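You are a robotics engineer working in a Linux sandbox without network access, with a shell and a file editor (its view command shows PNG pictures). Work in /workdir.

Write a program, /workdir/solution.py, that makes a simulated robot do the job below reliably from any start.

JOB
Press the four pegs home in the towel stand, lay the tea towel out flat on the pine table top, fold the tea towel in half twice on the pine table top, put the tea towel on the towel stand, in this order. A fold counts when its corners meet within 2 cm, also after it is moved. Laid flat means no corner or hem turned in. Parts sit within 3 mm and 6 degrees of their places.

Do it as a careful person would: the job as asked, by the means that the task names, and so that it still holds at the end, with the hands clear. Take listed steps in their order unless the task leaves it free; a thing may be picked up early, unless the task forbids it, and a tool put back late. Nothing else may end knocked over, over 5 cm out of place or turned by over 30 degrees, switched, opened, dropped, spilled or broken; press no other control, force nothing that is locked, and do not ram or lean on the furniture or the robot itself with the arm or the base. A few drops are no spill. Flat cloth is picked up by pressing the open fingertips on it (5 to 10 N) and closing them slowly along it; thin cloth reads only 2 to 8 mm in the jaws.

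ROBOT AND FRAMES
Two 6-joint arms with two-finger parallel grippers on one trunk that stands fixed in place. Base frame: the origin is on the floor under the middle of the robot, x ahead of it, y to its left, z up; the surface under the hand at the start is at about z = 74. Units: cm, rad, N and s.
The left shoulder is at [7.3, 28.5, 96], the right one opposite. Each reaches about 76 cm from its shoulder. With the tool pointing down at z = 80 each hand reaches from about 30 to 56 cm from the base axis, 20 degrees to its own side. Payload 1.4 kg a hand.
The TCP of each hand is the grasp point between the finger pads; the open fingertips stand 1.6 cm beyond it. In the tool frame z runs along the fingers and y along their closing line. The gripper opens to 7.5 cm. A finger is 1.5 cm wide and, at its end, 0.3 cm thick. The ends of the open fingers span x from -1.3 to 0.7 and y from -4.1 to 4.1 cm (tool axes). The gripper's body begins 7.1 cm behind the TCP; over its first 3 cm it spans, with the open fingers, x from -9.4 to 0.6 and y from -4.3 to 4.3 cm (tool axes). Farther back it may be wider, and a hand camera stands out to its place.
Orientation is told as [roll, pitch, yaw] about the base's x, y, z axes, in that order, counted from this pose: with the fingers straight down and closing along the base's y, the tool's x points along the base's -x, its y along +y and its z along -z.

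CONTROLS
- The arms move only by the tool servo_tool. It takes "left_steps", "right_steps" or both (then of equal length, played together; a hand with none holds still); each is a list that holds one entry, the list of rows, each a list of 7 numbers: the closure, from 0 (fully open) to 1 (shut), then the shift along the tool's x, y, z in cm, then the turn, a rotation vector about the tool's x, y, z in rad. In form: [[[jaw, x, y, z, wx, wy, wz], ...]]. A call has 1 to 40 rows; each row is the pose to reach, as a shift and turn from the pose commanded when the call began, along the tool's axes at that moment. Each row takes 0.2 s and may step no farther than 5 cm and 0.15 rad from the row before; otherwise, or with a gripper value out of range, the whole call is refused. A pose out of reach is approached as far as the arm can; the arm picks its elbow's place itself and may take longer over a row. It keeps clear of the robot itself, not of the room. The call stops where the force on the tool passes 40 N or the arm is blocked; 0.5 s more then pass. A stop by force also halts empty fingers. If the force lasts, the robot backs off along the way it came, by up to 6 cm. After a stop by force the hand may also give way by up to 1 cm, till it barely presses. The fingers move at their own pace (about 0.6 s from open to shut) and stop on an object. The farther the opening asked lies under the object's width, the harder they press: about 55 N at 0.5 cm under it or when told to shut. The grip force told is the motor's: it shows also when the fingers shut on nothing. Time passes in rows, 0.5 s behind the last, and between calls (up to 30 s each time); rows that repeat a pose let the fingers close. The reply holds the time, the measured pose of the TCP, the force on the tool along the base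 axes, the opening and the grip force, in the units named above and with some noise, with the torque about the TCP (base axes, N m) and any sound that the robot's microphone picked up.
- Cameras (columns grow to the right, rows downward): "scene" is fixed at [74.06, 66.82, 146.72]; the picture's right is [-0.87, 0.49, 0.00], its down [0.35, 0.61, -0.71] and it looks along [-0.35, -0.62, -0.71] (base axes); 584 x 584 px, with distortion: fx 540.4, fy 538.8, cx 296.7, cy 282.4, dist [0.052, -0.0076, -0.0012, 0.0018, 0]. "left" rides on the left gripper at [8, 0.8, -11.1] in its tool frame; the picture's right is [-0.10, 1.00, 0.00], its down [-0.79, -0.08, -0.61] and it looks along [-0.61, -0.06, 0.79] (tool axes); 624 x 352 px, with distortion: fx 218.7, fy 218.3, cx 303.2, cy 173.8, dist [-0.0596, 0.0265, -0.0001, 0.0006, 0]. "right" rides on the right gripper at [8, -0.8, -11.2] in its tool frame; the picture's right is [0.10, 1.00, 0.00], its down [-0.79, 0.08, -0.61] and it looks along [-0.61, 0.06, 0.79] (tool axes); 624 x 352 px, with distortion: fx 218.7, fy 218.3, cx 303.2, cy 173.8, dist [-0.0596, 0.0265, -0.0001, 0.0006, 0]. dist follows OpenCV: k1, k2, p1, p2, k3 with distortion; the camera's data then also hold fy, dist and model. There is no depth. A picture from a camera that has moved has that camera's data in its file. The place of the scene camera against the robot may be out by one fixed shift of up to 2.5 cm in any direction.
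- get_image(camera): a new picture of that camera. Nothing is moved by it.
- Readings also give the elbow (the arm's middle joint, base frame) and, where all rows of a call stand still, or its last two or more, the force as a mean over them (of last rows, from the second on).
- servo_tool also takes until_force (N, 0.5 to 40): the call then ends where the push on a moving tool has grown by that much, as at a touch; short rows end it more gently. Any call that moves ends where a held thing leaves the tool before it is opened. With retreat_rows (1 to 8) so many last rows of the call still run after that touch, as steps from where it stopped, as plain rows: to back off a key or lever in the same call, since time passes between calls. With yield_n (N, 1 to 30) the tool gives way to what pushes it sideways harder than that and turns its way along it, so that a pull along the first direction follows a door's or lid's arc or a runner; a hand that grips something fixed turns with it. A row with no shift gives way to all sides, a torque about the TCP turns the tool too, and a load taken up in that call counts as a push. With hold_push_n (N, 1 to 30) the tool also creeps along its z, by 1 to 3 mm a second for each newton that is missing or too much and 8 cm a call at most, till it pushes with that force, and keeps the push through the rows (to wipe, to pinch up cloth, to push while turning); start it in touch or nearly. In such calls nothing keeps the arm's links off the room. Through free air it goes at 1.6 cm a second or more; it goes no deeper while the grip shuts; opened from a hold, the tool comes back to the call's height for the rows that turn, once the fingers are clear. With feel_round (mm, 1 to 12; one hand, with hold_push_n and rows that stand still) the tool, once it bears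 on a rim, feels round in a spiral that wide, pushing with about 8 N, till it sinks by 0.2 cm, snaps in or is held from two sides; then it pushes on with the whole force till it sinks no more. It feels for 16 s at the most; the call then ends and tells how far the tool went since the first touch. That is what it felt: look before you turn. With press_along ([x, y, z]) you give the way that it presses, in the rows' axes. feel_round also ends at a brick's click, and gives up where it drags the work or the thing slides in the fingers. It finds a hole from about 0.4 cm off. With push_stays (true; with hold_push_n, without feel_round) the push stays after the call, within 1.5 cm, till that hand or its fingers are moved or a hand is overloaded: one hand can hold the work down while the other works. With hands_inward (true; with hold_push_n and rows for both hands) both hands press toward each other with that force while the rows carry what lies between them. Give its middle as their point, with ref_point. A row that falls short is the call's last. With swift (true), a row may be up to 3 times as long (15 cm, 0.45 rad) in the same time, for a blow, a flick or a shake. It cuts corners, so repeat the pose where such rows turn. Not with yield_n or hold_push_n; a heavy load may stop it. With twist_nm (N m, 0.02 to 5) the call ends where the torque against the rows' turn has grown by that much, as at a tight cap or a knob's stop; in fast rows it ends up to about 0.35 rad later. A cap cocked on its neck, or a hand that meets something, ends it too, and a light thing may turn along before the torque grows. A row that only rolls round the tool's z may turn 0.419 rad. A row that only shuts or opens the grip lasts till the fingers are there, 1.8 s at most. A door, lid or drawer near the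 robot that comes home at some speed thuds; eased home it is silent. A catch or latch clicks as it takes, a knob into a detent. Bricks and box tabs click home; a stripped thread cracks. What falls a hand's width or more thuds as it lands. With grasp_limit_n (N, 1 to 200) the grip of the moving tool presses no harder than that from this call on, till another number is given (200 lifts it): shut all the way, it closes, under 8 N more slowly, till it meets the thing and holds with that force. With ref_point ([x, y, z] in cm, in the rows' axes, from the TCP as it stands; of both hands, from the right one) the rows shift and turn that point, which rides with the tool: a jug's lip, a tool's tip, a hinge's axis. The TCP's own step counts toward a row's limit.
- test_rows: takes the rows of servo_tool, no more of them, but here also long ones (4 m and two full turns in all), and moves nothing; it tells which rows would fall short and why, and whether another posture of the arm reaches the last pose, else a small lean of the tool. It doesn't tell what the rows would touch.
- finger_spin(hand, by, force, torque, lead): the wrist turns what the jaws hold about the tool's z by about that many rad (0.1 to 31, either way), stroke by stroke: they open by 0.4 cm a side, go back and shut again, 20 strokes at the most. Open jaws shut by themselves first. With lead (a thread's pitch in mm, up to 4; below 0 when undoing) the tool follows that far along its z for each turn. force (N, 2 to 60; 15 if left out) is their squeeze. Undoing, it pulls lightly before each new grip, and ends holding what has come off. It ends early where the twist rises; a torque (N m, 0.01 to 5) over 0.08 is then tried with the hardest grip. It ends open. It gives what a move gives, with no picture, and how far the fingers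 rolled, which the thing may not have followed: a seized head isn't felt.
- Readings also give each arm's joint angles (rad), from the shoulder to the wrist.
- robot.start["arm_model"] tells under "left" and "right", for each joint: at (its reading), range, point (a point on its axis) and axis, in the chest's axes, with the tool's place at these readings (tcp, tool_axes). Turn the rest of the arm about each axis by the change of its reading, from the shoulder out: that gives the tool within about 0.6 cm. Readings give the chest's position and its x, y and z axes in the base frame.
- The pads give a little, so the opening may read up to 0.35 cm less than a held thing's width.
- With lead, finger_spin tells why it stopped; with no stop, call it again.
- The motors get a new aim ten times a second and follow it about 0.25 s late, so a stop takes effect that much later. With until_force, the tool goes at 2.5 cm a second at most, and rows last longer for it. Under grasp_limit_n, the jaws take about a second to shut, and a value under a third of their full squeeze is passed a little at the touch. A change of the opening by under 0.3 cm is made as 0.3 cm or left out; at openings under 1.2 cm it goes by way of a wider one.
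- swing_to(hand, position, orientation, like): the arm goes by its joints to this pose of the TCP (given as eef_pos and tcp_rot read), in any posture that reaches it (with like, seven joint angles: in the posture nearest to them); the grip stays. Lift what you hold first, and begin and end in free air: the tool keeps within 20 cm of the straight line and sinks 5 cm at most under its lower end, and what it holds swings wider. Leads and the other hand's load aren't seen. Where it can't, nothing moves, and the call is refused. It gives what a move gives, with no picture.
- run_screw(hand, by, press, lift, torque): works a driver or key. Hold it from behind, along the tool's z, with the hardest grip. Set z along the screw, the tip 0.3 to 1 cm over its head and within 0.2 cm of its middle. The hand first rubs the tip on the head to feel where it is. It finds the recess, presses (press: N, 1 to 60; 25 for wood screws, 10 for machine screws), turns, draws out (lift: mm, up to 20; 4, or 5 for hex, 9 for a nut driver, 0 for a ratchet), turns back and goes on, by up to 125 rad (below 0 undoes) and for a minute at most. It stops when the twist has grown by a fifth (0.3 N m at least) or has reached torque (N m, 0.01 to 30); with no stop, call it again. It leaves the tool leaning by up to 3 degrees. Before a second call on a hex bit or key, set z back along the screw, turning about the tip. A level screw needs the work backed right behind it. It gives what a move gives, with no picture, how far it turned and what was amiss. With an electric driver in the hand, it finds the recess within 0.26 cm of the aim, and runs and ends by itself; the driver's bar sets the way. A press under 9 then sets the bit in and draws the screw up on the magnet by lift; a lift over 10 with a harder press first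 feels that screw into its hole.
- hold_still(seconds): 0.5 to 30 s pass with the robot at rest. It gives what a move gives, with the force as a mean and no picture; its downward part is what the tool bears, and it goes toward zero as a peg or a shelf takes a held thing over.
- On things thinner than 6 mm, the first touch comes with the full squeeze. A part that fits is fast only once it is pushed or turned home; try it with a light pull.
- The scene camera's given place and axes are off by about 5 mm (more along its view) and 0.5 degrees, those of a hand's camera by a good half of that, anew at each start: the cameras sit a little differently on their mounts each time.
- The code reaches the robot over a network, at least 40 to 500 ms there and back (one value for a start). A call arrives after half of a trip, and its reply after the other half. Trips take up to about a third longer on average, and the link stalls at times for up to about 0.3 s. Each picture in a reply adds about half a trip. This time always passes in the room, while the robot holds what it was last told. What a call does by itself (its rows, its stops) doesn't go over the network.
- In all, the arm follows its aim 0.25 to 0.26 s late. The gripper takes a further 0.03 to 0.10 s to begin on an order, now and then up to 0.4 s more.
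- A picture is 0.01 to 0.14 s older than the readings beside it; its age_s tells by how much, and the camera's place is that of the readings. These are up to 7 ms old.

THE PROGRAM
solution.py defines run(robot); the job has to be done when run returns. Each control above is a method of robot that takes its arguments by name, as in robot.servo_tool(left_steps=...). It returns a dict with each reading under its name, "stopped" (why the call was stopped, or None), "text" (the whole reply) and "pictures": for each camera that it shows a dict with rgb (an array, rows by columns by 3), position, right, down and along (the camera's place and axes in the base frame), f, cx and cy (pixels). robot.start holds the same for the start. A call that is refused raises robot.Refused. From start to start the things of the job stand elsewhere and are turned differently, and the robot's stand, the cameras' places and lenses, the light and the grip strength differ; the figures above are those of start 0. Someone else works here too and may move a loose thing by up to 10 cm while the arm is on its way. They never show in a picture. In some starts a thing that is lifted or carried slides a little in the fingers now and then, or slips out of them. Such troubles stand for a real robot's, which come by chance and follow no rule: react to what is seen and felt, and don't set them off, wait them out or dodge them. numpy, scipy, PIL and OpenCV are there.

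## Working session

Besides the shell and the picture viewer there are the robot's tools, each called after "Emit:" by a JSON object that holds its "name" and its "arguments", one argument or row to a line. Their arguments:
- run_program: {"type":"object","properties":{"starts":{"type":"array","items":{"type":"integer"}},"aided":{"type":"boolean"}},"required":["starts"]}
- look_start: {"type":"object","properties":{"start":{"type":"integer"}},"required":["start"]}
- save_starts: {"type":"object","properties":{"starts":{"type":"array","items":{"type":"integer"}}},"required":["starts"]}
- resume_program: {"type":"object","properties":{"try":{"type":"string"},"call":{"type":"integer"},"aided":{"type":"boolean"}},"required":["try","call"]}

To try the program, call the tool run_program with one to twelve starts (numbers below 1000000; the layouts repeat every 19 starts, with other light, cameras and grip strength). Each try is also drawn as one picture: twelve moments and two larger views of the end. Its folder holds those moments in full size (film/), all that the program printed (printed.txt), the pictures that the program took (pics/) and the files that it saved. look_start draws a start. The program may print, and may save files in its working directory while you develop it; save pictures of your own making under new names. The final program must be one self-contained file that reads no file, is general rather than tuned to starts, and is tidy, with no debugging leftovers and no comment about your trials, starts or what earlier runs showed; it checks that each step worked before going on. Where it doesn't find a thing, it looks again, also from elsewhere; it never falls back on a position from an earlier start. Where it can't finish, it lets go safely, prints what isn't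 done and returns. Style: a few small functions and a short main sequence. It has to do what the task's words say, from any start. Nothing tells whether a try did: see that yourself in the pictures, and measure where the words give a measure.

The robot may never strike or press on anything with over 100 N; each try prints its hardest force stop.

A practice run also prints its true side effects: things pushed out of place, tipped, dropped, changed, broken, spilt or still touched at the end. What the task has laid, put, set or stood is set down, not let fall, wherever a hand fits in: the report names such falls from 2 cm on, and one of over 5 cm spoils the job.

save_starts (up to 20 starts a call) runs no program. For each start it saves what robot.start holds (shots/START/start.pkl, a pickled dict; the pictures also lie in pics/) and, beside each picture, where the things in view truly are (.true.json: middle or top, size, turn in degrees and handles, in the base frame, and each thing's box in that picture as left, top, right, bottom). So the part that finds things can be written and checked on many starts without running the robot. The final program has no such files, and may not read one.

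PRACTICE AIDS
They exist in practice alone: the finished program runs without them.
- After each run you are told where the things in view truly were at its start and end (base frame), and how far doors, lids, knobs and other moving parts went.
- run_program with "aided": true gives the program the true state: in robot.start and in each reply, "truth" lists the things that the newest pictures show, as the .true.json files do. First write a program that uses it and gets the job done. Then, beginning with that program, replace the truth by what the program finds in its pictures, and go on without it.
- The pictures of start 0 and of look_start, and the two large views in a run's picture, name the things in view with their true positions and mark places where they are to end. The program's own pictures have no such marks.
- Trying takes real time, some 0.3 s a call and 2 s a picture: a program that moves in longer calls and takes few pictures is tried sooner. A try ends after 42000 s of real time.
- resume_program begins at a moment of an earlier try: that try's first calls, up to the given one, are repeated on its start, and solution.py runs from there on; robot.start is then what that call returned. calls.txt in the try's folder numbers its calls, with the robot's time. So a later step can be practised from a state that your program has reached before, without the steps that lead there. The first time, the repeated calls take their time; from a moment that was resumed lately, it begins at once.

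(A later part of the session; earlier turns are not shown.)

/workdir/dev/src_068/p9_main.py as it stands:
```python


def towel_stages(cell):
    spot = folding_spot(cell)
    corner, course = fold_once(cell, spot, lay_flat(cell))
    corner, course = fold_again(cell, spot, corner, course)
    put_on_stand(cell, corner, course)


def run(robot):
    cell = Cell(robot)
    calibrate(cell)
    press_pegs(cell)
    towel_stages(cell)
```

```bash
cd /workdir && wc -l src/*.py dev/*.py && cat dev/c.sh build.sh
```

```text
    79 src/p1_base.py
    93 src/p2_view.py
   114 src/p3_find.py
    65 src/p4_cloth.py
   186 src/p5_arm.py
    88 src/p6_cell.py
   178 src/p7_pegs.py
   337 src/p8_towel.py
    15 src/p9_main.py
    12 dev/an.py
     8 dev/an2.py
    31 dev/c1.py
    21 dev/c2.py
    24 dev/c3.py
    23 dev/c4.py
    41 dev/c5.py
    72 dev/c6.py
     1 dev/cases.py
    57 dev/clib.py
    16 dev/cv.py
    48 dev/debug.py
    13 dev/dj.py
    27 dev/dv.py
    15 dev/e1.py
     6 dev/e2.py
   168 dev/flib.py
    28 dev/geo.py
    61 dev/glib.py
    25 dev/k1.py
    23 dev/k10.py
    11 dev/k11.py
     8 dev/k12.py
    27 dev/k2.py
    41 dev/k3.py
     3 dev/k4.py
    19 dev/k5.py
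     3 dev/k6.py
    23 dev/k7.py
    20 dev/k8.py
     3 dev/k9.py
    36 dev/kin.py
   162 dev/klib.py
    15 dev/lay.py
     8 dev/near.py
     7 dev/r2.py
    14 dev/r3.py
    32 dev/rlib.py
    18 dev/sh.py
    19 dev/sheet.py
    69 dev/spy.py
     8 dev/stack.py
    19 dev/t1.py
    21 dev/t10.py
    13 dev/t11.py
    24 dev/t12.py
     8 dev/t13.py
    11 dev/t14.py
    28 dev/t15.py
    47 dev/t16.py
    13 dev/t17.py
    13 dev/t18.py
     3 dev/t19.py
    16 dev/t2.py
     9 dev/t20.py
     6 dev/t21.py
     8 dev/t22.py
    15 dev/t23.py
     5 dev/t24.py
    15 dev/t3.py
    12 dev/t4.py
    16 dev/t5.py
    42 dev/t6.py
    18 dev/t7.py
    14 dev/t8.py
     9 dev/t9.py
    16 dev/top.py
    75 dev/track.py
    10 dev/tuck.py
    23 dev/var.py
    21 dev/var0.py
    78 dev/vlib.py
    58 dev/wlib.py
    23 dev/x1.py
    15 dev/x2.py
    12 dev/x3.py
    46 dev/x4.py
    12 dev/x5.py
    85 dev/xlib.py
    11 dev/zoom.py
  3291 total
#!/bin/bash
# c.sh ["experiment body"]: build src + diagnostics (+ resume experiment)
cd /workdir
if [ -n "$1" ]; then sed -n '1,/^    return cell/p' dev/clib.py > dev/var.py; printf 'def experiment(robot):\n    %s\n' "$1" >> dev/var.py; ./build.sh dev/spy.py dev/var.py; else ./build.sh dev/spy.py; fi
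#!/bin/bash
cd /workdir; cat src/p*.py dev/debug.py "$@" > solution.py; python3 -m py_compile solution.py; date
```

```bash
cd /workdir && cat src/p8_towel.py src/p9_main.py
```

```text
# ---------------------------------------------------------------- taking and leaving cloth

def holds_cloth(arm):
    return 0.06 < arm.width() < 0.9


def check_held(*arms):
    if not all(map(holds_cloth, arms)):
        raise Trouble("the towel slipped out of the fingers")


def sight_corner(arm, guess, inward, facing):
    """Looks from straight above for the corner near guess. Gives its tip."""
    for height, ahead, aside in ((8, 4.5, 0), (12, 8, 2), (12, 8, -3)):
        tip = at(guess, TABLE + height) + ahead * way(facing) + (1 + aside) * way(inward)
        arm.move(arm.placed(tip, lean(facing, -10) @ hand(facing), margins=[1.0]), jaw=0.5)
        found = find_corner(arm.look(), guess, inward, 4 + abs(aside))
        if found is not None:
            return found
    raise Trouble("a corner of the towel is not to be seen")


def pinch_pose(arm, edge, inward, facing, inset, gap=0.8):
    """One fingertip on the table just outside the cloth's edge, the other on the cloth; and the jaw for that."""
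    middle = at(edge, TABLE) + (inset - gap) / 2 * way(inward)
    for tilt in sorted(range(-20, 42, 2), key=abs):
        turn = lean(inward, 3) @ lean(facing, tilt) @ hand(facing)
        point = middle - FINGER * turn[:, 2] - np.interp(tilt, [-8, 0, 8], [-0.3, 0.17, 0.65]) * turn[:, 0]
        if arm.reaches(point, turn) and arm.reaches(point + 3 * UP, turn):
            return point, turn, 1 - (inset + gap) / OPENING
    raise Trouble("a corner of the towel is out of reach")


def close_slowly(arm, pose):
    play({arm: [pose] * 6}, {arm: np.linspace(arm.jaw, 1, 6)[1:]})


def pinch(arm, point, turn, jaw):
    """Presses the open fingertips down, closes them along the cloth and lifts it a little."""
    arm.move(*((point + h * UP, turn) for h in (6, 2.5, 1.5)), jaw=jaw)
    point = point - 0.6 * at(arm.pose()[0] - point, 0)
    press = arm.pressing(point - 0.3 * UP, turn, 8)
    arm.move((point + 0.7 * UP, turn), press, step=1.5)
    close_slowly(arm, press)
    arm.move((point + 2 * UP, turn), step=2, jaw=1.0)
    return holds_cloth(arm)


def pinch_corner(arm, guess, inward, facing):
    for inset in (2.6, 2.9, 3.2, 2.6):
        corner = sight_corner(arm, guess, inward, facing)
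        if pinch(arm, *pinch_pose(arm, corner, inward, facing, inset)):
            return
    raise Trouble("the towel could not be pinched up")


def settle(tips, axes=(1, 1, 1), steps=4):
    """Pushes the commands on until the fingertips, which the joints' friction holds back, are at their places."""
    for _ in range(steps):
        misses = {arm: (tip - arm.tip()) * axes for arm, tip in tips.items()}
        misses = {arm: miss * min(1, 0.8 / norm(miss)) for arm, miss in misses.items() if norm(miss) > 0.25}
        if misses:
            together({arm: (arm.goal()[0] + miss, arm.goal()[1]) for arm, miss in misses.items()})


def slide(arm, start, vector, facing, jaw):
    """Presses the fingertips on the cloth at start and draws all that lies under them along by vector."""
    point, turn = arm.placed(start, hand(facing))
    arm.move((point + 8 * UP, turn), (point + 1.4 * UP, turn), jaw=jaw, step=2.5)
    arm.move(arm.pressing(point, turn, 5), step=0.8)
    end = arm.tip() + vector
    arm.move(arm.pressing(point + vector + 0.5 * unit(vector), turn, 5), step=0.8)
    settle({arm: end}, (1, 1, 0))
    arm.move((arm.pose()[0] + 6 * UP, turn), step=2)


def steepest(arm, tip, inward, side):
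    """The turn that leans the fingers at tip farthest towards inward while the hand keeps off the robot."""
    for tilt in range(40, 10, -3):
        turn = lean(inward, tilt) @ hand(inward + side)
        if arm.can_take(*(tip_at(at(tip, z) - 1.8 * way(inward), turn) for z in (TABLE + 6, TABLE))):
            break
    return turn


def grip_at_edge(arm, edge, corner, course, inward, side):
    """Slides a corner out over the table's edge and takes all its layers by their faces.

    Gives the hand's turn and the way from the corner to the fingertips."""
    for attempt in range(4):
        corner = sight_corner(arm, corner, course + 45, inward + side)
        miss = (edge - OVERHANG - corner[0]) * way(0)
        if abs(miss[0]) < 0.4 or attempt == 3:
            break
        slide(arm, at(corner, TABLE + 0.5) + 8 * way(course + 45), miss, inward + side, 0.5)
        corner = corner + miss
    lip = at(corner, TABLE) + (edge - corner[0]) / way(inward)[0] * way(inward)
    turn = steepest(arm, lip, inward, side)
    across = turn[:, 1] * np.sign(turn[2, 1])

    def lower_finger(out, up):
        return lip - out * way(inward) + up * UP + OPENING / 2 * across

    low = max(1.5 - OPENING * across[2], -2.3)
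    arm.move(tip_at(lower_finger(4.2, 4), turn), tip_at(lower_finger(4.6, low), turn), jaw=0.0, step=1.5)
    for out, up in ((3.2, low), (1.7, low), (1.5, 0.4), (0.1, 0.8)):
        settle({arm: lower_finger(out, up)}, steps=6)
    depth, jaws = at(arm.tip() - OPENING / 2 * across - corner, 0), np.r_[np.linspace(0, 1, 9)[1:], 1]
    play({arm: [(arm.goal()[0] - jaw * OPENING / 2 * across, turn) for jaw in jaws]}, {arm: jaws})
    arm.shift(0.8 * UP, jaw=1.0)
    check_held(arm)
    return turn, depth


def let_go(cell, *arms):
    """Opens a little, and each hand in turn backs off along the corner it held, which lays that down."""
    together({arm: arm.goal() for arm in arms}, jaw=0.72)
    for arm in arms:
        point, turn = arm.pose()[0], arm.goal()[1]
        out, upright = unit(at(-turn[:, 1] * np.sign(turn[2, 1]), 0)), hand(heading(-turn[:, 0]))
        tip = point + FINGER * turn[:, 2] + 3 * out
        arm.move(arm.placed(tip + 0.6 * UP, between((tip, turn), (tip, upright), 0.5)[1]),
                 arm.placed(tip + 8 * UP, upright), step=1.5)
        cell.make_way(arm)


def lay_onto(cell, tips, course):
    """Brings the held corners back against course and down, with the fingertips to their places, and lets go."""
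    def poses(ahead, height):
        return {arm: arm.placed(at(tip, TABLE + height) + ahead * way(course), turn, margins=[1.0])
                for arm, (tip, turn) in tips.items()}

    together(poses(6, 6.5), poses(3, 3.4), poses(0.8, 1.6), step=1.5)
    settle({arm: at(tip, TABLE + 1.8) for arm, (tip, _) in tips.items()})
    check_held(*tips)
    let_go(cell, *tips)


# ---------------------------------------------------------------- the towel

SPREAD_AT, SPREAD_COURSE = np.array([46.0, -18.5, TABLE]), 12
FOLD_COURSE = 70
OVERHANG = 2.6
WITHIN_REACH = np.array([41.0, -3.0, TABLE])


def locate_towel(cell, z=TABLE):
    """The towel's corners, anticlockwise from the near left one, and the area it covers."""
    cell.park(cell.left, cell.right)
    views = [cell.scene()]
    for arm, place, tilt in ((cell.right, [46, -24, 103], 40), (cell.right, [36, -30, 98], 10),
                             (cell.left, [38, 22, 101], 20), (None, None, None)):
        found = find_towel(views, z)
        if found is not None:
            return found
        if arm is not None:
            arm.move(arm.placed(np.array(place), lean(0, tilt) @ hand(0)))
            views.append(arm.look())
            cell.park(arm)
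    raise Trouble("the towel is not to be seen")


def course_of(corners):
    """The heading from the towel's near hem to its far one."""
    return heading(corners[2:].sum(0) - corners[:2].sum(0))


def lies_flat(corners, area):
    sides = norm(corners - np.roll(corners, -1, 0)) - [TOWEL_WIDTH, TOWEL_LENGTH] * 2
    return sides.min() > -2.2 and area > 0.92 * TOWEL_WIDTH * TOWEL_LENGTH


def shake_out(cell):
    """Swings the towel forward by its near corners and draws it back down on the table."""
    left, right, course = cell.left, cell.right, SPREAD_COURSE
    half = (TOWEL_WIDTH / 2 - 1.2) * way(course + 90)

    def held(ahead, height, forward=None):
        if forward is None:
            forward = min(np.interp(ahead, [-10, 28], [58, 88]), np.interp(height, [20, 33, 41], [55, 80, 90]))
        middle, side = SPREAD_AT + ahead * way(course) + height * UP, 12 + 23 * min(height / 20, 1)
        turns = (lean(course, forward) @ lean(course - 90, tilt) @ hand(course - 90) for tilt in (side, 0))
        return {arm: arm.placed(middle + sign * half, turn, course, [1.0])
                for arm, sign, turn in zip((left, right), (1, -1), turns)}

    def low(ahead, height, tilt):
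        middle = SPREAD_AT + ahead * way(course) + height * UP
        return {arm: arm.placed(middle + sign * half, lean(course - sign * 45, tilt) @ hand(course - 90 - sign * 45))
                for arm, sign in ((left, 1), (right, -1))}

    together(held(3, 20, 20), held(0, 44), held(-8, 44), step=2.5, rest=8)
    check_held(left, right)
    swing = [held(*place) for place in ((4, 44), (17, 43), (28, 41), (28, 41), (28, 33), (26, 24), (23, 22))]
    play({arm: [station[arm] for station in swing] for arm in (left, right)}, swift=True)
    together(held(14, 19, 45), low(7, 12, 29), low(2.5, 6, 19), low(0, 1.5, 15), step=3)
    together({arm: arm.goal() for arm in (left, right)}, jaw=0.6)
    together({arm: (arm.goal()[0] + 8 * UP, arm.goal()[1]) for arm in (left, right)}, step=2)


def take_near_corners(cell, corners):
    """Pinches up the two near corners. The left hand first draws its corner closer if that is at the end of its reach."""
    left, right, course, corner = cell.left, cell.right, course_of(corners), corners[0]
    pinch_corner(right, corners[1], course + 45, course - 45)
    start, corner = corner, corner if norm((corner - left.root)[:2]) < 50 else WITHIN_REACH
    hem = at(corner - right.tip(), 0)
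    right.shift(max(norm(hem) - TOWEL_WIDTH + 5, 0) * unit(hem), step=2)
    if corner is WITHIN_REACH:
        inset = 2.8 * way(course - 45) + 0.1 * UP
        slide(left, start + inset, corner - start, course - 45, 1.0)
    pinch_corner(left, corner, course - 45, course - 135)


def lay_flat(cell):
    corners, _ = locate_towel(cell)
    for _ in range(3):
        take_near_corners(cell, corners)
        shake_out(cell)
        corners, area = locate_towel(cell)
        if lies_flat(corners, area):
            return corners
    raise Trouble("the towel does not lie flat")


def folding_spot(cell):
    """The place on the table's near edge for the towel's corners, with room between the tray and the stand."""
    for x in (41, 46):
        cell.right.move(cell.right.placed(np.array([x, -25, 97]), lean(90, -12) @ hand(90)))
        view = cell.right.look()
        edge, tray = find_edge(view), find_tray(view)
        if edge is not None and tray is not None:
            break
    else:
        raise Trouble("the table's edge and the tray are not to be seen")
    cell.park(cell.right)
    across = way(FOLD_COURSE)
    least = (tray @ across).max() + 4
    most = (square(cell.locate_stand(), BOARD_HALF, TABLE) @ across).min() - TOWEL_LENGTH / 2 - 3.5
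    return np.array([edge, (min(max(least, np.array([edge, -7.5, 0]) @ across), most) - edge * across[0]) / across[1], TABLE])


def hem_held(cell, middle, course, ahead, height, forward, askew=0):
    """The poses in which the hands hold the near hem across course, so far ahead of middle and so high."""
    middle, half = middle + ahead * way(course) + height * UP, (TOWEL_WIDTH / 2 - 1.4) * way(course + 90)
    outward = np.interp(course, [SPREAD_COURSE, FOLD_COURSE], [SPREAD_COURSE, -40])
    return {cell.left: cell.left.placed(middle + half, lean(outward, 0.8 * forward) @ hand(course - 90 - askew)),
            cell.right: cell.right.placed(middle - half - np.interp(height, [15, 36], [0, 1.5]) * UP,
                                          lean(course, forward) @ hand(course - 90))}


def lift_towel(cell, corners):
    take_near_corners(cell, corners)
    together(hem_held(cell, corners[:2].mean(0), course_of(corners), 4, 20, 20),
             hem_held(cell, SPREAD_AT, FOLD_COURSE - 30, -2, 42, 45), step=2.5)


def fold_once(cell, spot):
    """Trails the hanging towel's lower half on the table from spot on and lays the held corners on its corners."""
    left, right, course = cell.left, cell.right, FOLD_COURSE
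    aim = spot - 1.5 * way(course - 90)
    for _ in range(6):
        held = partial(hem_held, cell, aim + TOWEL_WIDTH / 2 * way(course - 90), course)
        together(held(3, 36, 40), held(-5, 42, 40), step=2.5, rest=3)
        together(held(-5, 40.2, 40), held(5, 36.5, 40), held(12.5, 30.5, 40), held(19, 24, 40), held(23.5, 18, 35),
                 held(13, 13, 5, 14), step=2)
        check_held(left, right)
        near = find_corner(left.look(), spot + way(0), FOLD_COURSE - 45, 7)
        far = None if near is None else find_corner(right.look(), near + TOWEL_WIDTH * way(FOLD_COURSE - 90), 115, 7)
        if far is not None:
            miss, veer = spot - near, FOLD_COURSE - 90 - heading(far - near)
            if abs(miss[0]) < 1.8 and abs(miss[1]) < 1.8 and abs(veer) < 4 and norm(far - near) > TOWEL_WIDTH - 1.5:
                break
            course += 0.7 * veer
        if near is not None:
            aim = aim + 0.8 * (spot - near)
    else:
        raise Trouble("the towel's lower half does not come to lie straight")
    course = FOLD_COURSE - veer
    lay_onto(cell, {right: (far + 1.8 * way(course + 30), lean(course + 45, 32) @ hand(course - 45)),
                    left: (near + 2.4 * way(course - 25), lean(course - 45, 30) @ hand(course - 140))}, course)
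    return near, course - 90


def fold_again(cell, spot, corner, course):
    """Hangs the once folded towel over the table's edge, draws it up again and lays its ends together there."""
    left, right, inward = cell.left, cell.right, min(course + 45, 22)
    turn, depth = grip_at_edge(right, spot[0], corner, course, inward, 90)
    end = at(right.tip() - depth, TABLE + 0.6) + (TOWEL_LENGTH / 2 - 0.6) * way(course + 90)
    pinch_corner(left, end, course - 35, course + 55)
    span, course = (left.tip() - right.tip()) @ way(course + 90) + 0.9, FOLD_COURSE - 84

    def held(ahead, height, skew=0):
        tip = spot + ahead * way(course) + 1.0 * way(course + 90) + height * UP
        return {right: right.placed(tip, lean(course + 90, 30) @ hand(course + 100), margins=[1.5]),
                left: left.placed(tip + span * way(course + 90) - skew * way(course),
                                  lean(course - 90, 30) @ hand(course + 75))}

    together(held(3, 10), held(1, 24), held(-7.5, 34), step=2.5, rest=3)
    together(held(-7.5, 25), held(0.5, 24), held(9.5, 20, 0.5), held(17.5, 13, 0.8), step=2)
    pull = 29.5
    for _ in range(4):
        together(held(pull - 4, 7, 0.8), held(pull, 5, 0.8), held(pull - 5, 9.5), held(pull - 10, 12), held(pull - 17, 10.5),
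                 step=2)
        check_held(left, right)
        corner = find_corner(right.look(), spot, course + 45, 6)
        end = find_corner(left.look(), spot + 0.5 * UP + (TOWEL_LENGTH / 2 - 1) * way(course + 90), course - 45, 6)
        if corner is not None and end is not None:
            if corner[0] > spot[0] - 1:
                break
            pull += spot[0] + 0.5 - corner[0]
            together(held(pull - 10, 12, 0.8), step=2)
    else:
        raise Trouble("the towel's lower half does not come to lie on the table")
    course = heading(end - corner) - 90
    lay_onto(cell, {right: (corner + depth + 0.3 * way(inward), turn),
                    left: (end + 2.0 * way(course - 35), lean(course - 35, 25) @ hand(course + 55))}, course)
    return corner, course


def put_on_stand(cell, spot, corner, course):
    """The left hand takes all four corners, hangs the towel over the stand and lays it down towards itself."""
    arm, inward = cell.left, min(course + 45, 15)
    stand = cell.locate_stand()
    grip_at_edge(arm, spot[0], corner, course, inward, -90)

    def held(place, ahead, height, forward):
        course = place[2]
        return arm.placed(at(place, BOARD + height) + ahead * way(course), lean(course, forward) @ hand(course - 90))

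    start = at(arm.tip(), inward)
    arm.move(held(start, 2, 3, 35), held(start, 6, 10, 20), held(start, 12, 30, 20), step=2.5)
    arm.move(held(stand, 14, 33, 30), held(stand, 15, 27, 30), step=2.5, rest=4)
    check_held(arm)
    arm.move(*(held(stand, *place) for place in (
        (14, 24, 30), (9, 21, 25), (3, 15, 20), (-3, 8, 25), (-6.5, 3.5, 35), (-8, 1.2, 42))), step=2)
    let_go(cell, arm)


def towel_stages(cell):
    spot = folding_spot(cell)
    lift_towel(cell, lay_flat(cell))
    corner, course = fold_once(cell, spot)
    corner, course = fold_again(cell, spot, corner, course)
    put_on_stand(cell, spot, corner, course)


def run(robot):
    cell = Cell(robot)
    calibrate(cell)
    press_pegs(cell)
    towel_stages(cell)
```

```bash
cd /workdir && cat src/p1_base.py src/p2_view.py src/p5_arm.py src/p6_cell.py
```

```text
"""Pegs into the towel stand, tea towel laid flat, folded twice and put on the stand."""
import contextlib
import copy
import itertools
import re
from functools import partial, reduce

import cv2
import numpy as np
from scipy.optimize import least_squares
from scipy.spatial.transform import Rotation

TABLE = 74.0
BOARD = TABLE + 1.7
BOARD_HALF, HOLE_HALF, HOLE_RADIUS = 14.0, 12.25, 0.92
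PEG_LENGTH, PEG_RADIUS = 6.0, 0.9
TOWEL_LENGTH, TOWEL_WIDTH = 40.0, 34.0
TRAY = np.array([[4.5, 11, 0], [-4.5, 11, 0], [-4.5, -11, 0], [4.5, -11, 0]])
UP = np.array([0.0, 0.0, 1.0])
DOWN = np.diag([-1.0, 1.0, -1.0])
RANDOM = np.random.default_rng(0)


class Trouble(Exception):
    """A step could not be done."""


# ---------------------------------------------------------------- geometry

def rot(vector):
    return Rotation.from_rotvec(np.array(vector, float)).as_matrix()


def rotvec(matrix):
    return Rotation.from_matrix(matrix).as_rotvec()


def norm(vector):
    return np.linalg.norm(vector, axis=-1)


def unit(vector):
    return vector / (norm(vector)[..., None] + 1e-9)


def at(point, z):
    return np.array([point[0], point[1], z], float)


def way(degrees):
    """The level direction with this heading."""
    angle = np.radians(degrees)
    return np.stack([np.cos(angle), np.sin(angle), 0 * angle], -1)


def heading(vector):
    return np.degrees(np.arctan2(vector[1], vector[0]))


def motion(pivot, vector):
    """The turn by a rotation vector about pivot, as a 4 x 4 matrix."""
    matrix = np.eye(4)
    matrix[:3, :3] = rot(vector)
    matrix[:3, 3] = pivot - matrix[:3, :3] @ pivot
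    return matrix


def moved(matrix, point, axes):
    return matrix[:3, :3] @ point + matrix[:3, 3], matrix[:3, :3] @ axes


def lean(towards, degrees):
    """The turn that swings downward fingers towards a heading."""
    return rot(way(towards - 90.0) * np.radians(degrees))


def hand(facing):
    """Fingers straight down, the hand's camera looking towards this heading."""
    return rot(UP * np.radians(facing)) @ DOWN


# ---------------------------------------------------------------- pictures

class View:
    """A picture with the place of its camera."""

    def __init__(self, picture):
        self.rgb = picture["rgb"].astype(np.float32)
        self.eye = np.array(picture["position"], float)
        self.axes = np.array([picture[k] for k in ("right", "down", "along")], float)
        self.focal, self.middle = np.array([picture["f"], picture["fy"]]), np.array([picture["cx"], picture["cy"]])
        self.dist = picture["dist"]
        self.hidden = np.zeros(self.rgb.shape[:2], np.uint8)

    def corrected(self, error, shift=0.0):
        view, (eye, axes) = copy.copy(self), moved(error, self.eye, self.axes.T)
        view.eye, view.axes = eye + shift, axes.T
        return view

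    def project(self, points):
        local = (np.asarray(points) - self.eye) @ self.axes.T
        depth = np.maximum(local[..., 2], 1e-3)
        x, y = np.clip(local[..., 0] / depth, -3, 3), np.clip(local[..., 1] / depth, -3, 3)
        k1, k2, p1, p2, k3 = self.dist
        r2 = np.minimum(x * x + y * y, 3.5)
        gain = 1 + r2 * (k1 + r2 * (k2 + r2 * k3))
        u = x * gain + 2 * p1 * x * y + p2 * (r2 + 2 * x * x)
        v = y * gain + 2 * p2 * x * y + p1 * (r2 + 2 * y * y)
        return np.stack([u, v], -1) * self.focal + self.middle

    def slide(self, points, z):
        """The points moved along their lines of sight to the height z."""
        rays = np.asarray(points) - self.eye
        return self.eye + rays * (z - self.eye[2]) / rays[..., 2:]

    def hide(self, points, margin=7):
        """Marks the convex hull of the points as not to be looked at."""
        hull = cv2.convexHull(np.round(self.project(points)).astype(np.int32))
        cv2.fillConvexPoly(self.hidden, hull, 1)
        cv2.polylines(self.hidden, [hull], True, 1, margin)

    def tones(self, blur):
        """The blurred colours over the brightness around them; not a number where hidden."""
        around = cv2.blur(cv2.blur(self.rgb.mean(2), (31, 31)), (31, 31)) + 20
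        tones = cv2.GaussianBlur(self.rgb, (0, 0), blur) / around[..., None]
        tones[self.hidden > 0] = np.nan
        return tones


def sample(image, pixels):
    pixels = pixels.astype(np.float32)
    return cv2.remap(image, pixels[..., 0], pixels[..., 1], cv2.INTER_LINEAR, borderValue=(np.nan,) * 4)


def edge_merit(view, outlines, merit, blur):
    """How well each point of each convex outline lies on an edge; merit judges the tones inside and outside."""
    pixels, tones = view.project(outlines), view.tones(blur)
    outward = unit(np.gradient(pixels, axis=1)[..., ::-1] * [1, -1])
    sense = np.sign(((pixels - pixels.mean(1, keepdims=True)) * outward).sum((1, 2)))
    outward *= 1.4 * blur * sense[:, None, None]
    return np.nan_to_num(merit(sample(tones, pixels - outward), sample(tones, pixels + outward)))


def fit(view, outline, merit, guess, spread, blur=2.0, count=3000):
    """Searches guess +- spread for the values whose outline lies best on edges. Gives them and their merit."""
    guess, spread = np.array(guess, float), np.array(spread, float)
    tries = guess + spread * RANDOM.uniform(-1, 1, (count, len(guess)))
    for width in np.geomspace(blur, 0.8, 9):
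        merits = edge_merit(view, outline(tries), merit, width).mean(1)
        best = tries[np.argsort(-merits)[:24]]
        pick = RANDOM.integers(0, len(best), (3, 600))
        tries = best[pick[0] // 2] + 0.6 * (best[pick[1]] - best[pick[2]])
        tries += 0.008 * width * spread * RANDOM.normal(size=tries.shape)
        tries = np.clip(np.r_[best, tries], guess - spread, guess + spread)
    note(view, outline(best[:1])[0], merits.max(), best[0])
    return best[0], merits.max()


def black_inside(inside, outside):
    return np.tanh(np.maximum(0.8 - inside.sum(-1) / (outside.sum(-1) + 1e-3), 0) / 0.3)


def browner_inside(inside, outside):
    return np.tanh((outside - inside) @ [-0.1, 0.6, 0.5] / 0.2)


def any_edge(inside, outside):
    return np.tanh(norm(outside - inside) / 0.4)


def note(*a):
    pass


# ---------------------------------------------------------------- the arms

FINGER, OPENING = 1.6, 7.5
STIFFNESS = 1900.0, 7800.0, 7800.0


class Arm:
    """One arm. A pose is a pair of the TCP's place and the tool's axes, corrected for the wrist's measured twist."""

    def __init__(self, robot, side):
        self.robot, self.side, self.state = robot, side, robot.start
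        self.root = at(robot.start["arm_model"][side]["point"][0], robot.start["chest position"][2])
        self.twist, self.jaw = np.zeros(3), float(self.width() < 7)
        self.command, self.sounds = self.reading(), ""

    def width(self):
        return self.state[self.side + "_gripper_width"]

    def reading(self):
        turn = Rotation.from_euler("xyz", self.state[self.side + "_tcp_rot"]).as_matrix() @ DOWN
        return np.array(self.state[self.side + "_eef_pos"], float), turn

    def joints(self, point, turn):
        """For a pose: the places of shoulder, wrist and hub, and the axes of the two joints between the last two."""
        hub = point - 16.55 * turn[:, 2] - 4.4 * turn[:, 0]
        out = unit(at(hub - self.root, 0))
        across = np.cross(UP, out)
        down = unit(turn[:, 2] - across * (turn[:, 2] @ across))
        return self.root + 2 * out, hub - 7.4 * down, hub, across, np.cross(across, down)

    def reaches(self, point, turn, margin=1.5):
        point, turn = self.as_read(point, turn)
        shoulder, wrist, hub, across, back = self.joints(point, turn)
        span, out = min(norm(wrist - shoulder), 51.5), np.cross(across, UP)
        forearm = np.arctan2((wrist - shoulder)[2], (wrist - shoulder) @ out) - np.arccos((span - 62 / span) / 50.4)
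        pitch = np.arctan2((hub - wrist) @ out, (wrist - hub)[2])
        return span < 51.45 - margin and forearm - pitch < 0.17 and back @ turn[:, 0] > np.cos(2.0)

    def error(self, point, turn, twist):
        """What takes a pose as read to the true one if the wrist's joints are off by twist.

        The readings are right in place, though not in angle, for fingers that point straight down ahead."""
        def bend(point, turn):
            _, wrist, hub, across, back = self.joints(point, turn)
            return motion(wrist, twist[1] * across) @ motion(hub, twist[0] * back + twist[2] * turn[:, 2])

        ahead, error = self.root + [35, 0, -15], bend(point, turn)
        error[:3, 3] += ahead - moved(bend(ahead, DOWN), ahead, DOWN)[0]
        return error

    def as_true(self, point, turn):
        return moved(self.error(point, turn, self.twist), point, turn)

    def as_read(self, point, turn):
        pose = point, turn
        for _ in range(2):
            pose = moved(np.linalg.inv(self.error(*pose, self.twist)), point, turn)
        return pose

    def pose(self):
        return self.as_true(*self.reading())

    def tip(self):
        point, turn = self.pose()
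        return point + FINGER * turn[:, 2]

    def goal(self):
        return self.as_true(*self.command)

    def outward(self, point, tilt):
        """The pose at point whose fingers lean away from the shoulder by tilt."""
        facing = heading(np.asarray(point) - self.root)
        return np.array(point, float), lean(facing, tilt) @ hand(facing)

    def least_tilt(self, point, least=5):
        return next((t for t in range(least, 60, 2) if self.reaches(*self.outward(point, t))), 60)

    def placed(self, tip, turn, towards=None, margins=(2.5, 1.0)):
        """The pose with the fingertips at tip, turned so but leaning as much as the reach asks for."""
        towards = heading(tip - self.root) if towards is None else towards
        for margin, tilt in itertools.product(margins, sorted(range(-30, 70, 2), key=abs)):
            if self.reaches(*tip_at(tip, lean(towards, tilt) @ turn), margin):
                return tip_at(tip, lean(towards, tilt) @ turn)
        return tip_at(tip, turn)

    def can_take(self, *poses):
        """Whether the arm gets through these poses without meeting the robot."""
        rows = copy.copy(self).rows(poses, [])
        return "would fall short" not in self.robot.test_rows(**{self.side + "_steps": rows})["text"]

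    def pressing(self, point, turn, force):
        """The pose to command so that the soft joints press straight down with force at this pose."""
        shoulder, wrist = self.joints(point, turn)[:2]
        pose = point, turn
        for pivot, stiffness in zip((wrist, self.state[self.side + "_elbow"], shoulder), STIFFNESS):
            pose = moved(motion(pivot, np.cross(point - pivot, -force * UP) / stiffness), *pose)
        return pose

    def rows(self, poses, jaws):
        (origin, axes), rows = self.command, []
        for k, pose in enumerate(poses):
            point, turn = self.command = self.as_read(*pose)
            self.jaw = jaws[k] if k < len(jaws) else self.jaw
            rows.append([self.jaw, *(axes.T @ (point - origin)), *rotvec(axes.T @ turn)])
        return [rows]

    def move(self, *poses, **options):
        move({self: poses}, **options)

    def grip(self, jaw):
        self.move(self.goal(), jaw=jaw)

    def shift(self, vector, **options):
        point, turn = self.goal()
        self.move((point + vector, turn), **options)

    def anchor(self):
        """In free air: makes the commanded pose known again."""
        point, turn = self.command = self.reading()
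        angles = Rotation.from_matrix(turn @ DOWN).as_euler("xyz")
        self.state = self.robot.swing_to(hand=self.side, position=list(point), orientation=list(angles),
                                         like=self.state[self.side + "_joint angles"])

    def look(self):
        view = View(self.robot.get_image(camera=self.side)["pictures"][self.side])
        point, turn = self.reading()
        parts = [itertools.product((-9, -0.2), (-5.3, 5.3), (-7, -10))]
        for side in (-1, 1):
            inner = side * self.width() / 2
            parts.append([*itertools.product((-1.3, 0.8), (inner, inner + side * 0.4), [1.8]),
                          *itertools.product((-4, 0.8), (inner, inner + side * 2.6), [-6]),
                          *itertools.product((-9, 0.5), (inner - side * 2, inner + side * 2.6), [-7.5])])
        for part in parts:
            view.hide(point + np.array(list(part)) @ turn.T)
        return view.corrected(self.error(point, turn, self.twist))


def play(paths, jaws=None, **options):
    """Runs one row for each pose of each arm's path, with the jaws listed for it. Gives the rows left, and why."""
    count = max(map(len, paths.values()))
    for first in range(0, count, 40):
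        steps = {arm.side + "_steps": arm.rows(path[first:first + 40], (jaws or {}).get(arm, [])[first:])
                 for arm, path in paths.items()}
        reply = next(iter(paths)).robot.servo_tool(**steps, **options)
        for arm in paths:
            arm.state = reply
            arm.sounds += reply.get("heard") or ""
        why = reply["stopped"] or next((f"{key}: {reply[key]}" for key in reply if "out of reach" in key), None)
        if why:
            for arm in paths:
                arm.command = arm.reading()
            row = re.search(r"row (\d+)", why)
            return max(count - first - int(row[1] if row else 1), 1), why
    return 0, None


def tip_at(tip, turn):
    return tip - FINGER * turn[:, 2], turn


def between(first, last, share):
    return first[0] + share * (last[0] - first[0]), first[1] @ rot(share * rotvec(first[1].T @ last[1]))


def move(stations, jaw=None, step=4.0, rest=1, patience=3):
    """Takes the arms together through their lists of poses, in straight lines; goes on after a harmless stop."""
    paths = {arm: [arm.goal()] for arm in stations}
    for poses in zip(*stations.values()):
        legs = [(path[-1], pose) for path, pose in zip(paths.values(), poses)]
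        count = 1 + int(max(max(norm(b[0] - a[0]) / step, norm(rotvec(a[1].T @ b[1])) / 0.13) for a, b in legs))
        for path, leg in zip(paths.values(), legs):
            path += [between(*leg, (i + 1) / count) for i in range(count)]
    left, why = play({arm: path[1:] + path[-1:] * rest for arm, path in paths.items()},
                     None if jaw is None else {arm: [jaw] for arm in paths})
    if why and max(norm(arm.goal()[0] - path[-1][0]) for arm, path in paths.items()) + 2 * ("reach" not in why) > 1:
        patience -= 1 if "reach" in why or "left the tool" in why else 2
        if patience < 0:
            raise Trouble(why)
        move({arm: path[-max(left - rest, 1):] for arm, path in paths.items()}, None, step + 0.1, rest, patience)


def together(*stations, **options):
    """Moves the arms through stations that each give a pose for every arm."""
    move({arm: [station[arm] for station in stations] for arm in stations[0]}, **options)


# ---------------------------------------------------------------- the workplace

class Cell:
    """Both arms, the scene camera and what is known of the stand."""

    def __init__(self, robot):
        self.robot, self.left, self.right = robot, Arm(robot, "left"), Arm(robot, "right")
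        self.scene_error, self.stand = (np.eye(4), np.zeros(3)), None

    def scene(self):
        return View(self.robot.get_image(camera="scene")["pictures"]["scene"]).corrected(*self.scene_error)

    def park(self, *arms, jaw=None):
        move({arm: [arm.outward(at([29, 0.85 * arm.root[1]], 99), 10)] for arm in arms}, jaw)

    def make_way(self, arm):
        """Takes an arm out to its side, so that the other one can work in the middle."""
        arm.move(arm.outward(at([32, 1.3 * arm.root[1]], 96), 5))

    def stand_views(self):
        yield self.scene()
        for place, tilt in (([30, 26, 104], 20), ([36, 42, 106], 25), ([38, 14, 102], 20)):
            self.left.move(self.left.outward(place, tilt))
            yield self.left.look()

    def locate_stand(self):
        for view in self.stand_views():
            self.stand = find_stand(view)
            if self.stand is not None:
                return self.stand
        raise Trouble("the stand is not to be seen")


def sight_holes(view, tilt):
    board = fit_board(view, tilt)
    guesses = [] if board is None else on_board(board[None], square([0, 0, 0], HOLE_HALF, 0))[0]
    holes = [find_hole(view, guess, 1.6, least=0.25) for guess in guesses]
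    return np.array([hole for hole in holes if hole is not None]).reshape(-1, 3)


def solve_mounts(stand, sightings):
    """Fits the stand, a twist for each of the three cameras and a shift for each picture to the holes seen."""
    def misses(values):
        holes = square(values[:3], HOLE_HALF, BOARD)
        twists, shifts = values[3:12].reshape(3, 3), values[12:].reshape(-1, 3)
        errors = [twists / [[0.008], [0.07], [0.07]]]
        for (camera, error, view, seen), shift in zip(sightings, shifts):
            nearest = holes[norm(seen[:, None] - square(stand, HOLE_HALF, BOARD)).argmin(1)]
            errors += [(view.corrected(error(twists[camera]), shift).project(nearest) - view.project(seen)) / 0.5,
                       shift / (0.3 if camera else 1.5)]
        return np.concatenate([np.ravel(error) for error in errors])

    result = least_squares(misses, np.r_[stand, np.zeros(9 + 3 * len(sightings))], loss="soft_l1", x_scale="jac")
    log('shifts', result.x[15:])
    return result.x[:3], result.x[3:12].reshape(3, 3), result.x[12:15], result.cost


def calibrate(cell):
    """Measures from the stand's holes how the scene camera and the wrists truly sit."""
    left, right = cell.left, cell.right
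    for veer in (0, -14, 14):
        cell.park(left, right, jaw=1.0)
        stand, sightings = cell.locate_stand(), []
        for arm, place, tilt in ((right, [35, stand[1] - 32, 100], 32), (right, [42, stand[1] - 29, 94], 42),
                                 (left, [30, stand[1] - 9, 101], 17), (left, [35, stand[1] + 10, 97], 20)):
            if arm is left:
                cell.park(right)
            facing = heading(at(stand, 0) - place) + veer
            arm.move((np.array(place), lean(facing, tilt) @ hand(facing)))
            view = arm.look()
            sightings.append((1 + (arm is right), partial(arm.error, *arm.reading()), view, sight_holes(view, 8)))
        cell.park(left)
        view = cell.scene()
        sightings.insert(0, (0, partial(motion, view.eye), view, sight_holes(view, 0)))
        stand, twists, shift, cost = solve_mounts(stand, sightings)
        counts = [len(sighting[3]) for sighting in sightings]
        log("calibration", stand, np.degrees(twists), shift, cost, counts, truth('towel stand')[:1] and truth('towel stand')[0]['centre'])
        if cost < 45 and min(sum(counts[1:3]), sum(counts[3:])) >= 5:
            cell.stand, cell.scene_error = stand, (motion(view.eye, twists[0]), shift)
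            left.twist, right.twist = twists[1:]
            return
    raise Trouble("the cameras could not be matched to the stand")


def log(*a):
    pass
```

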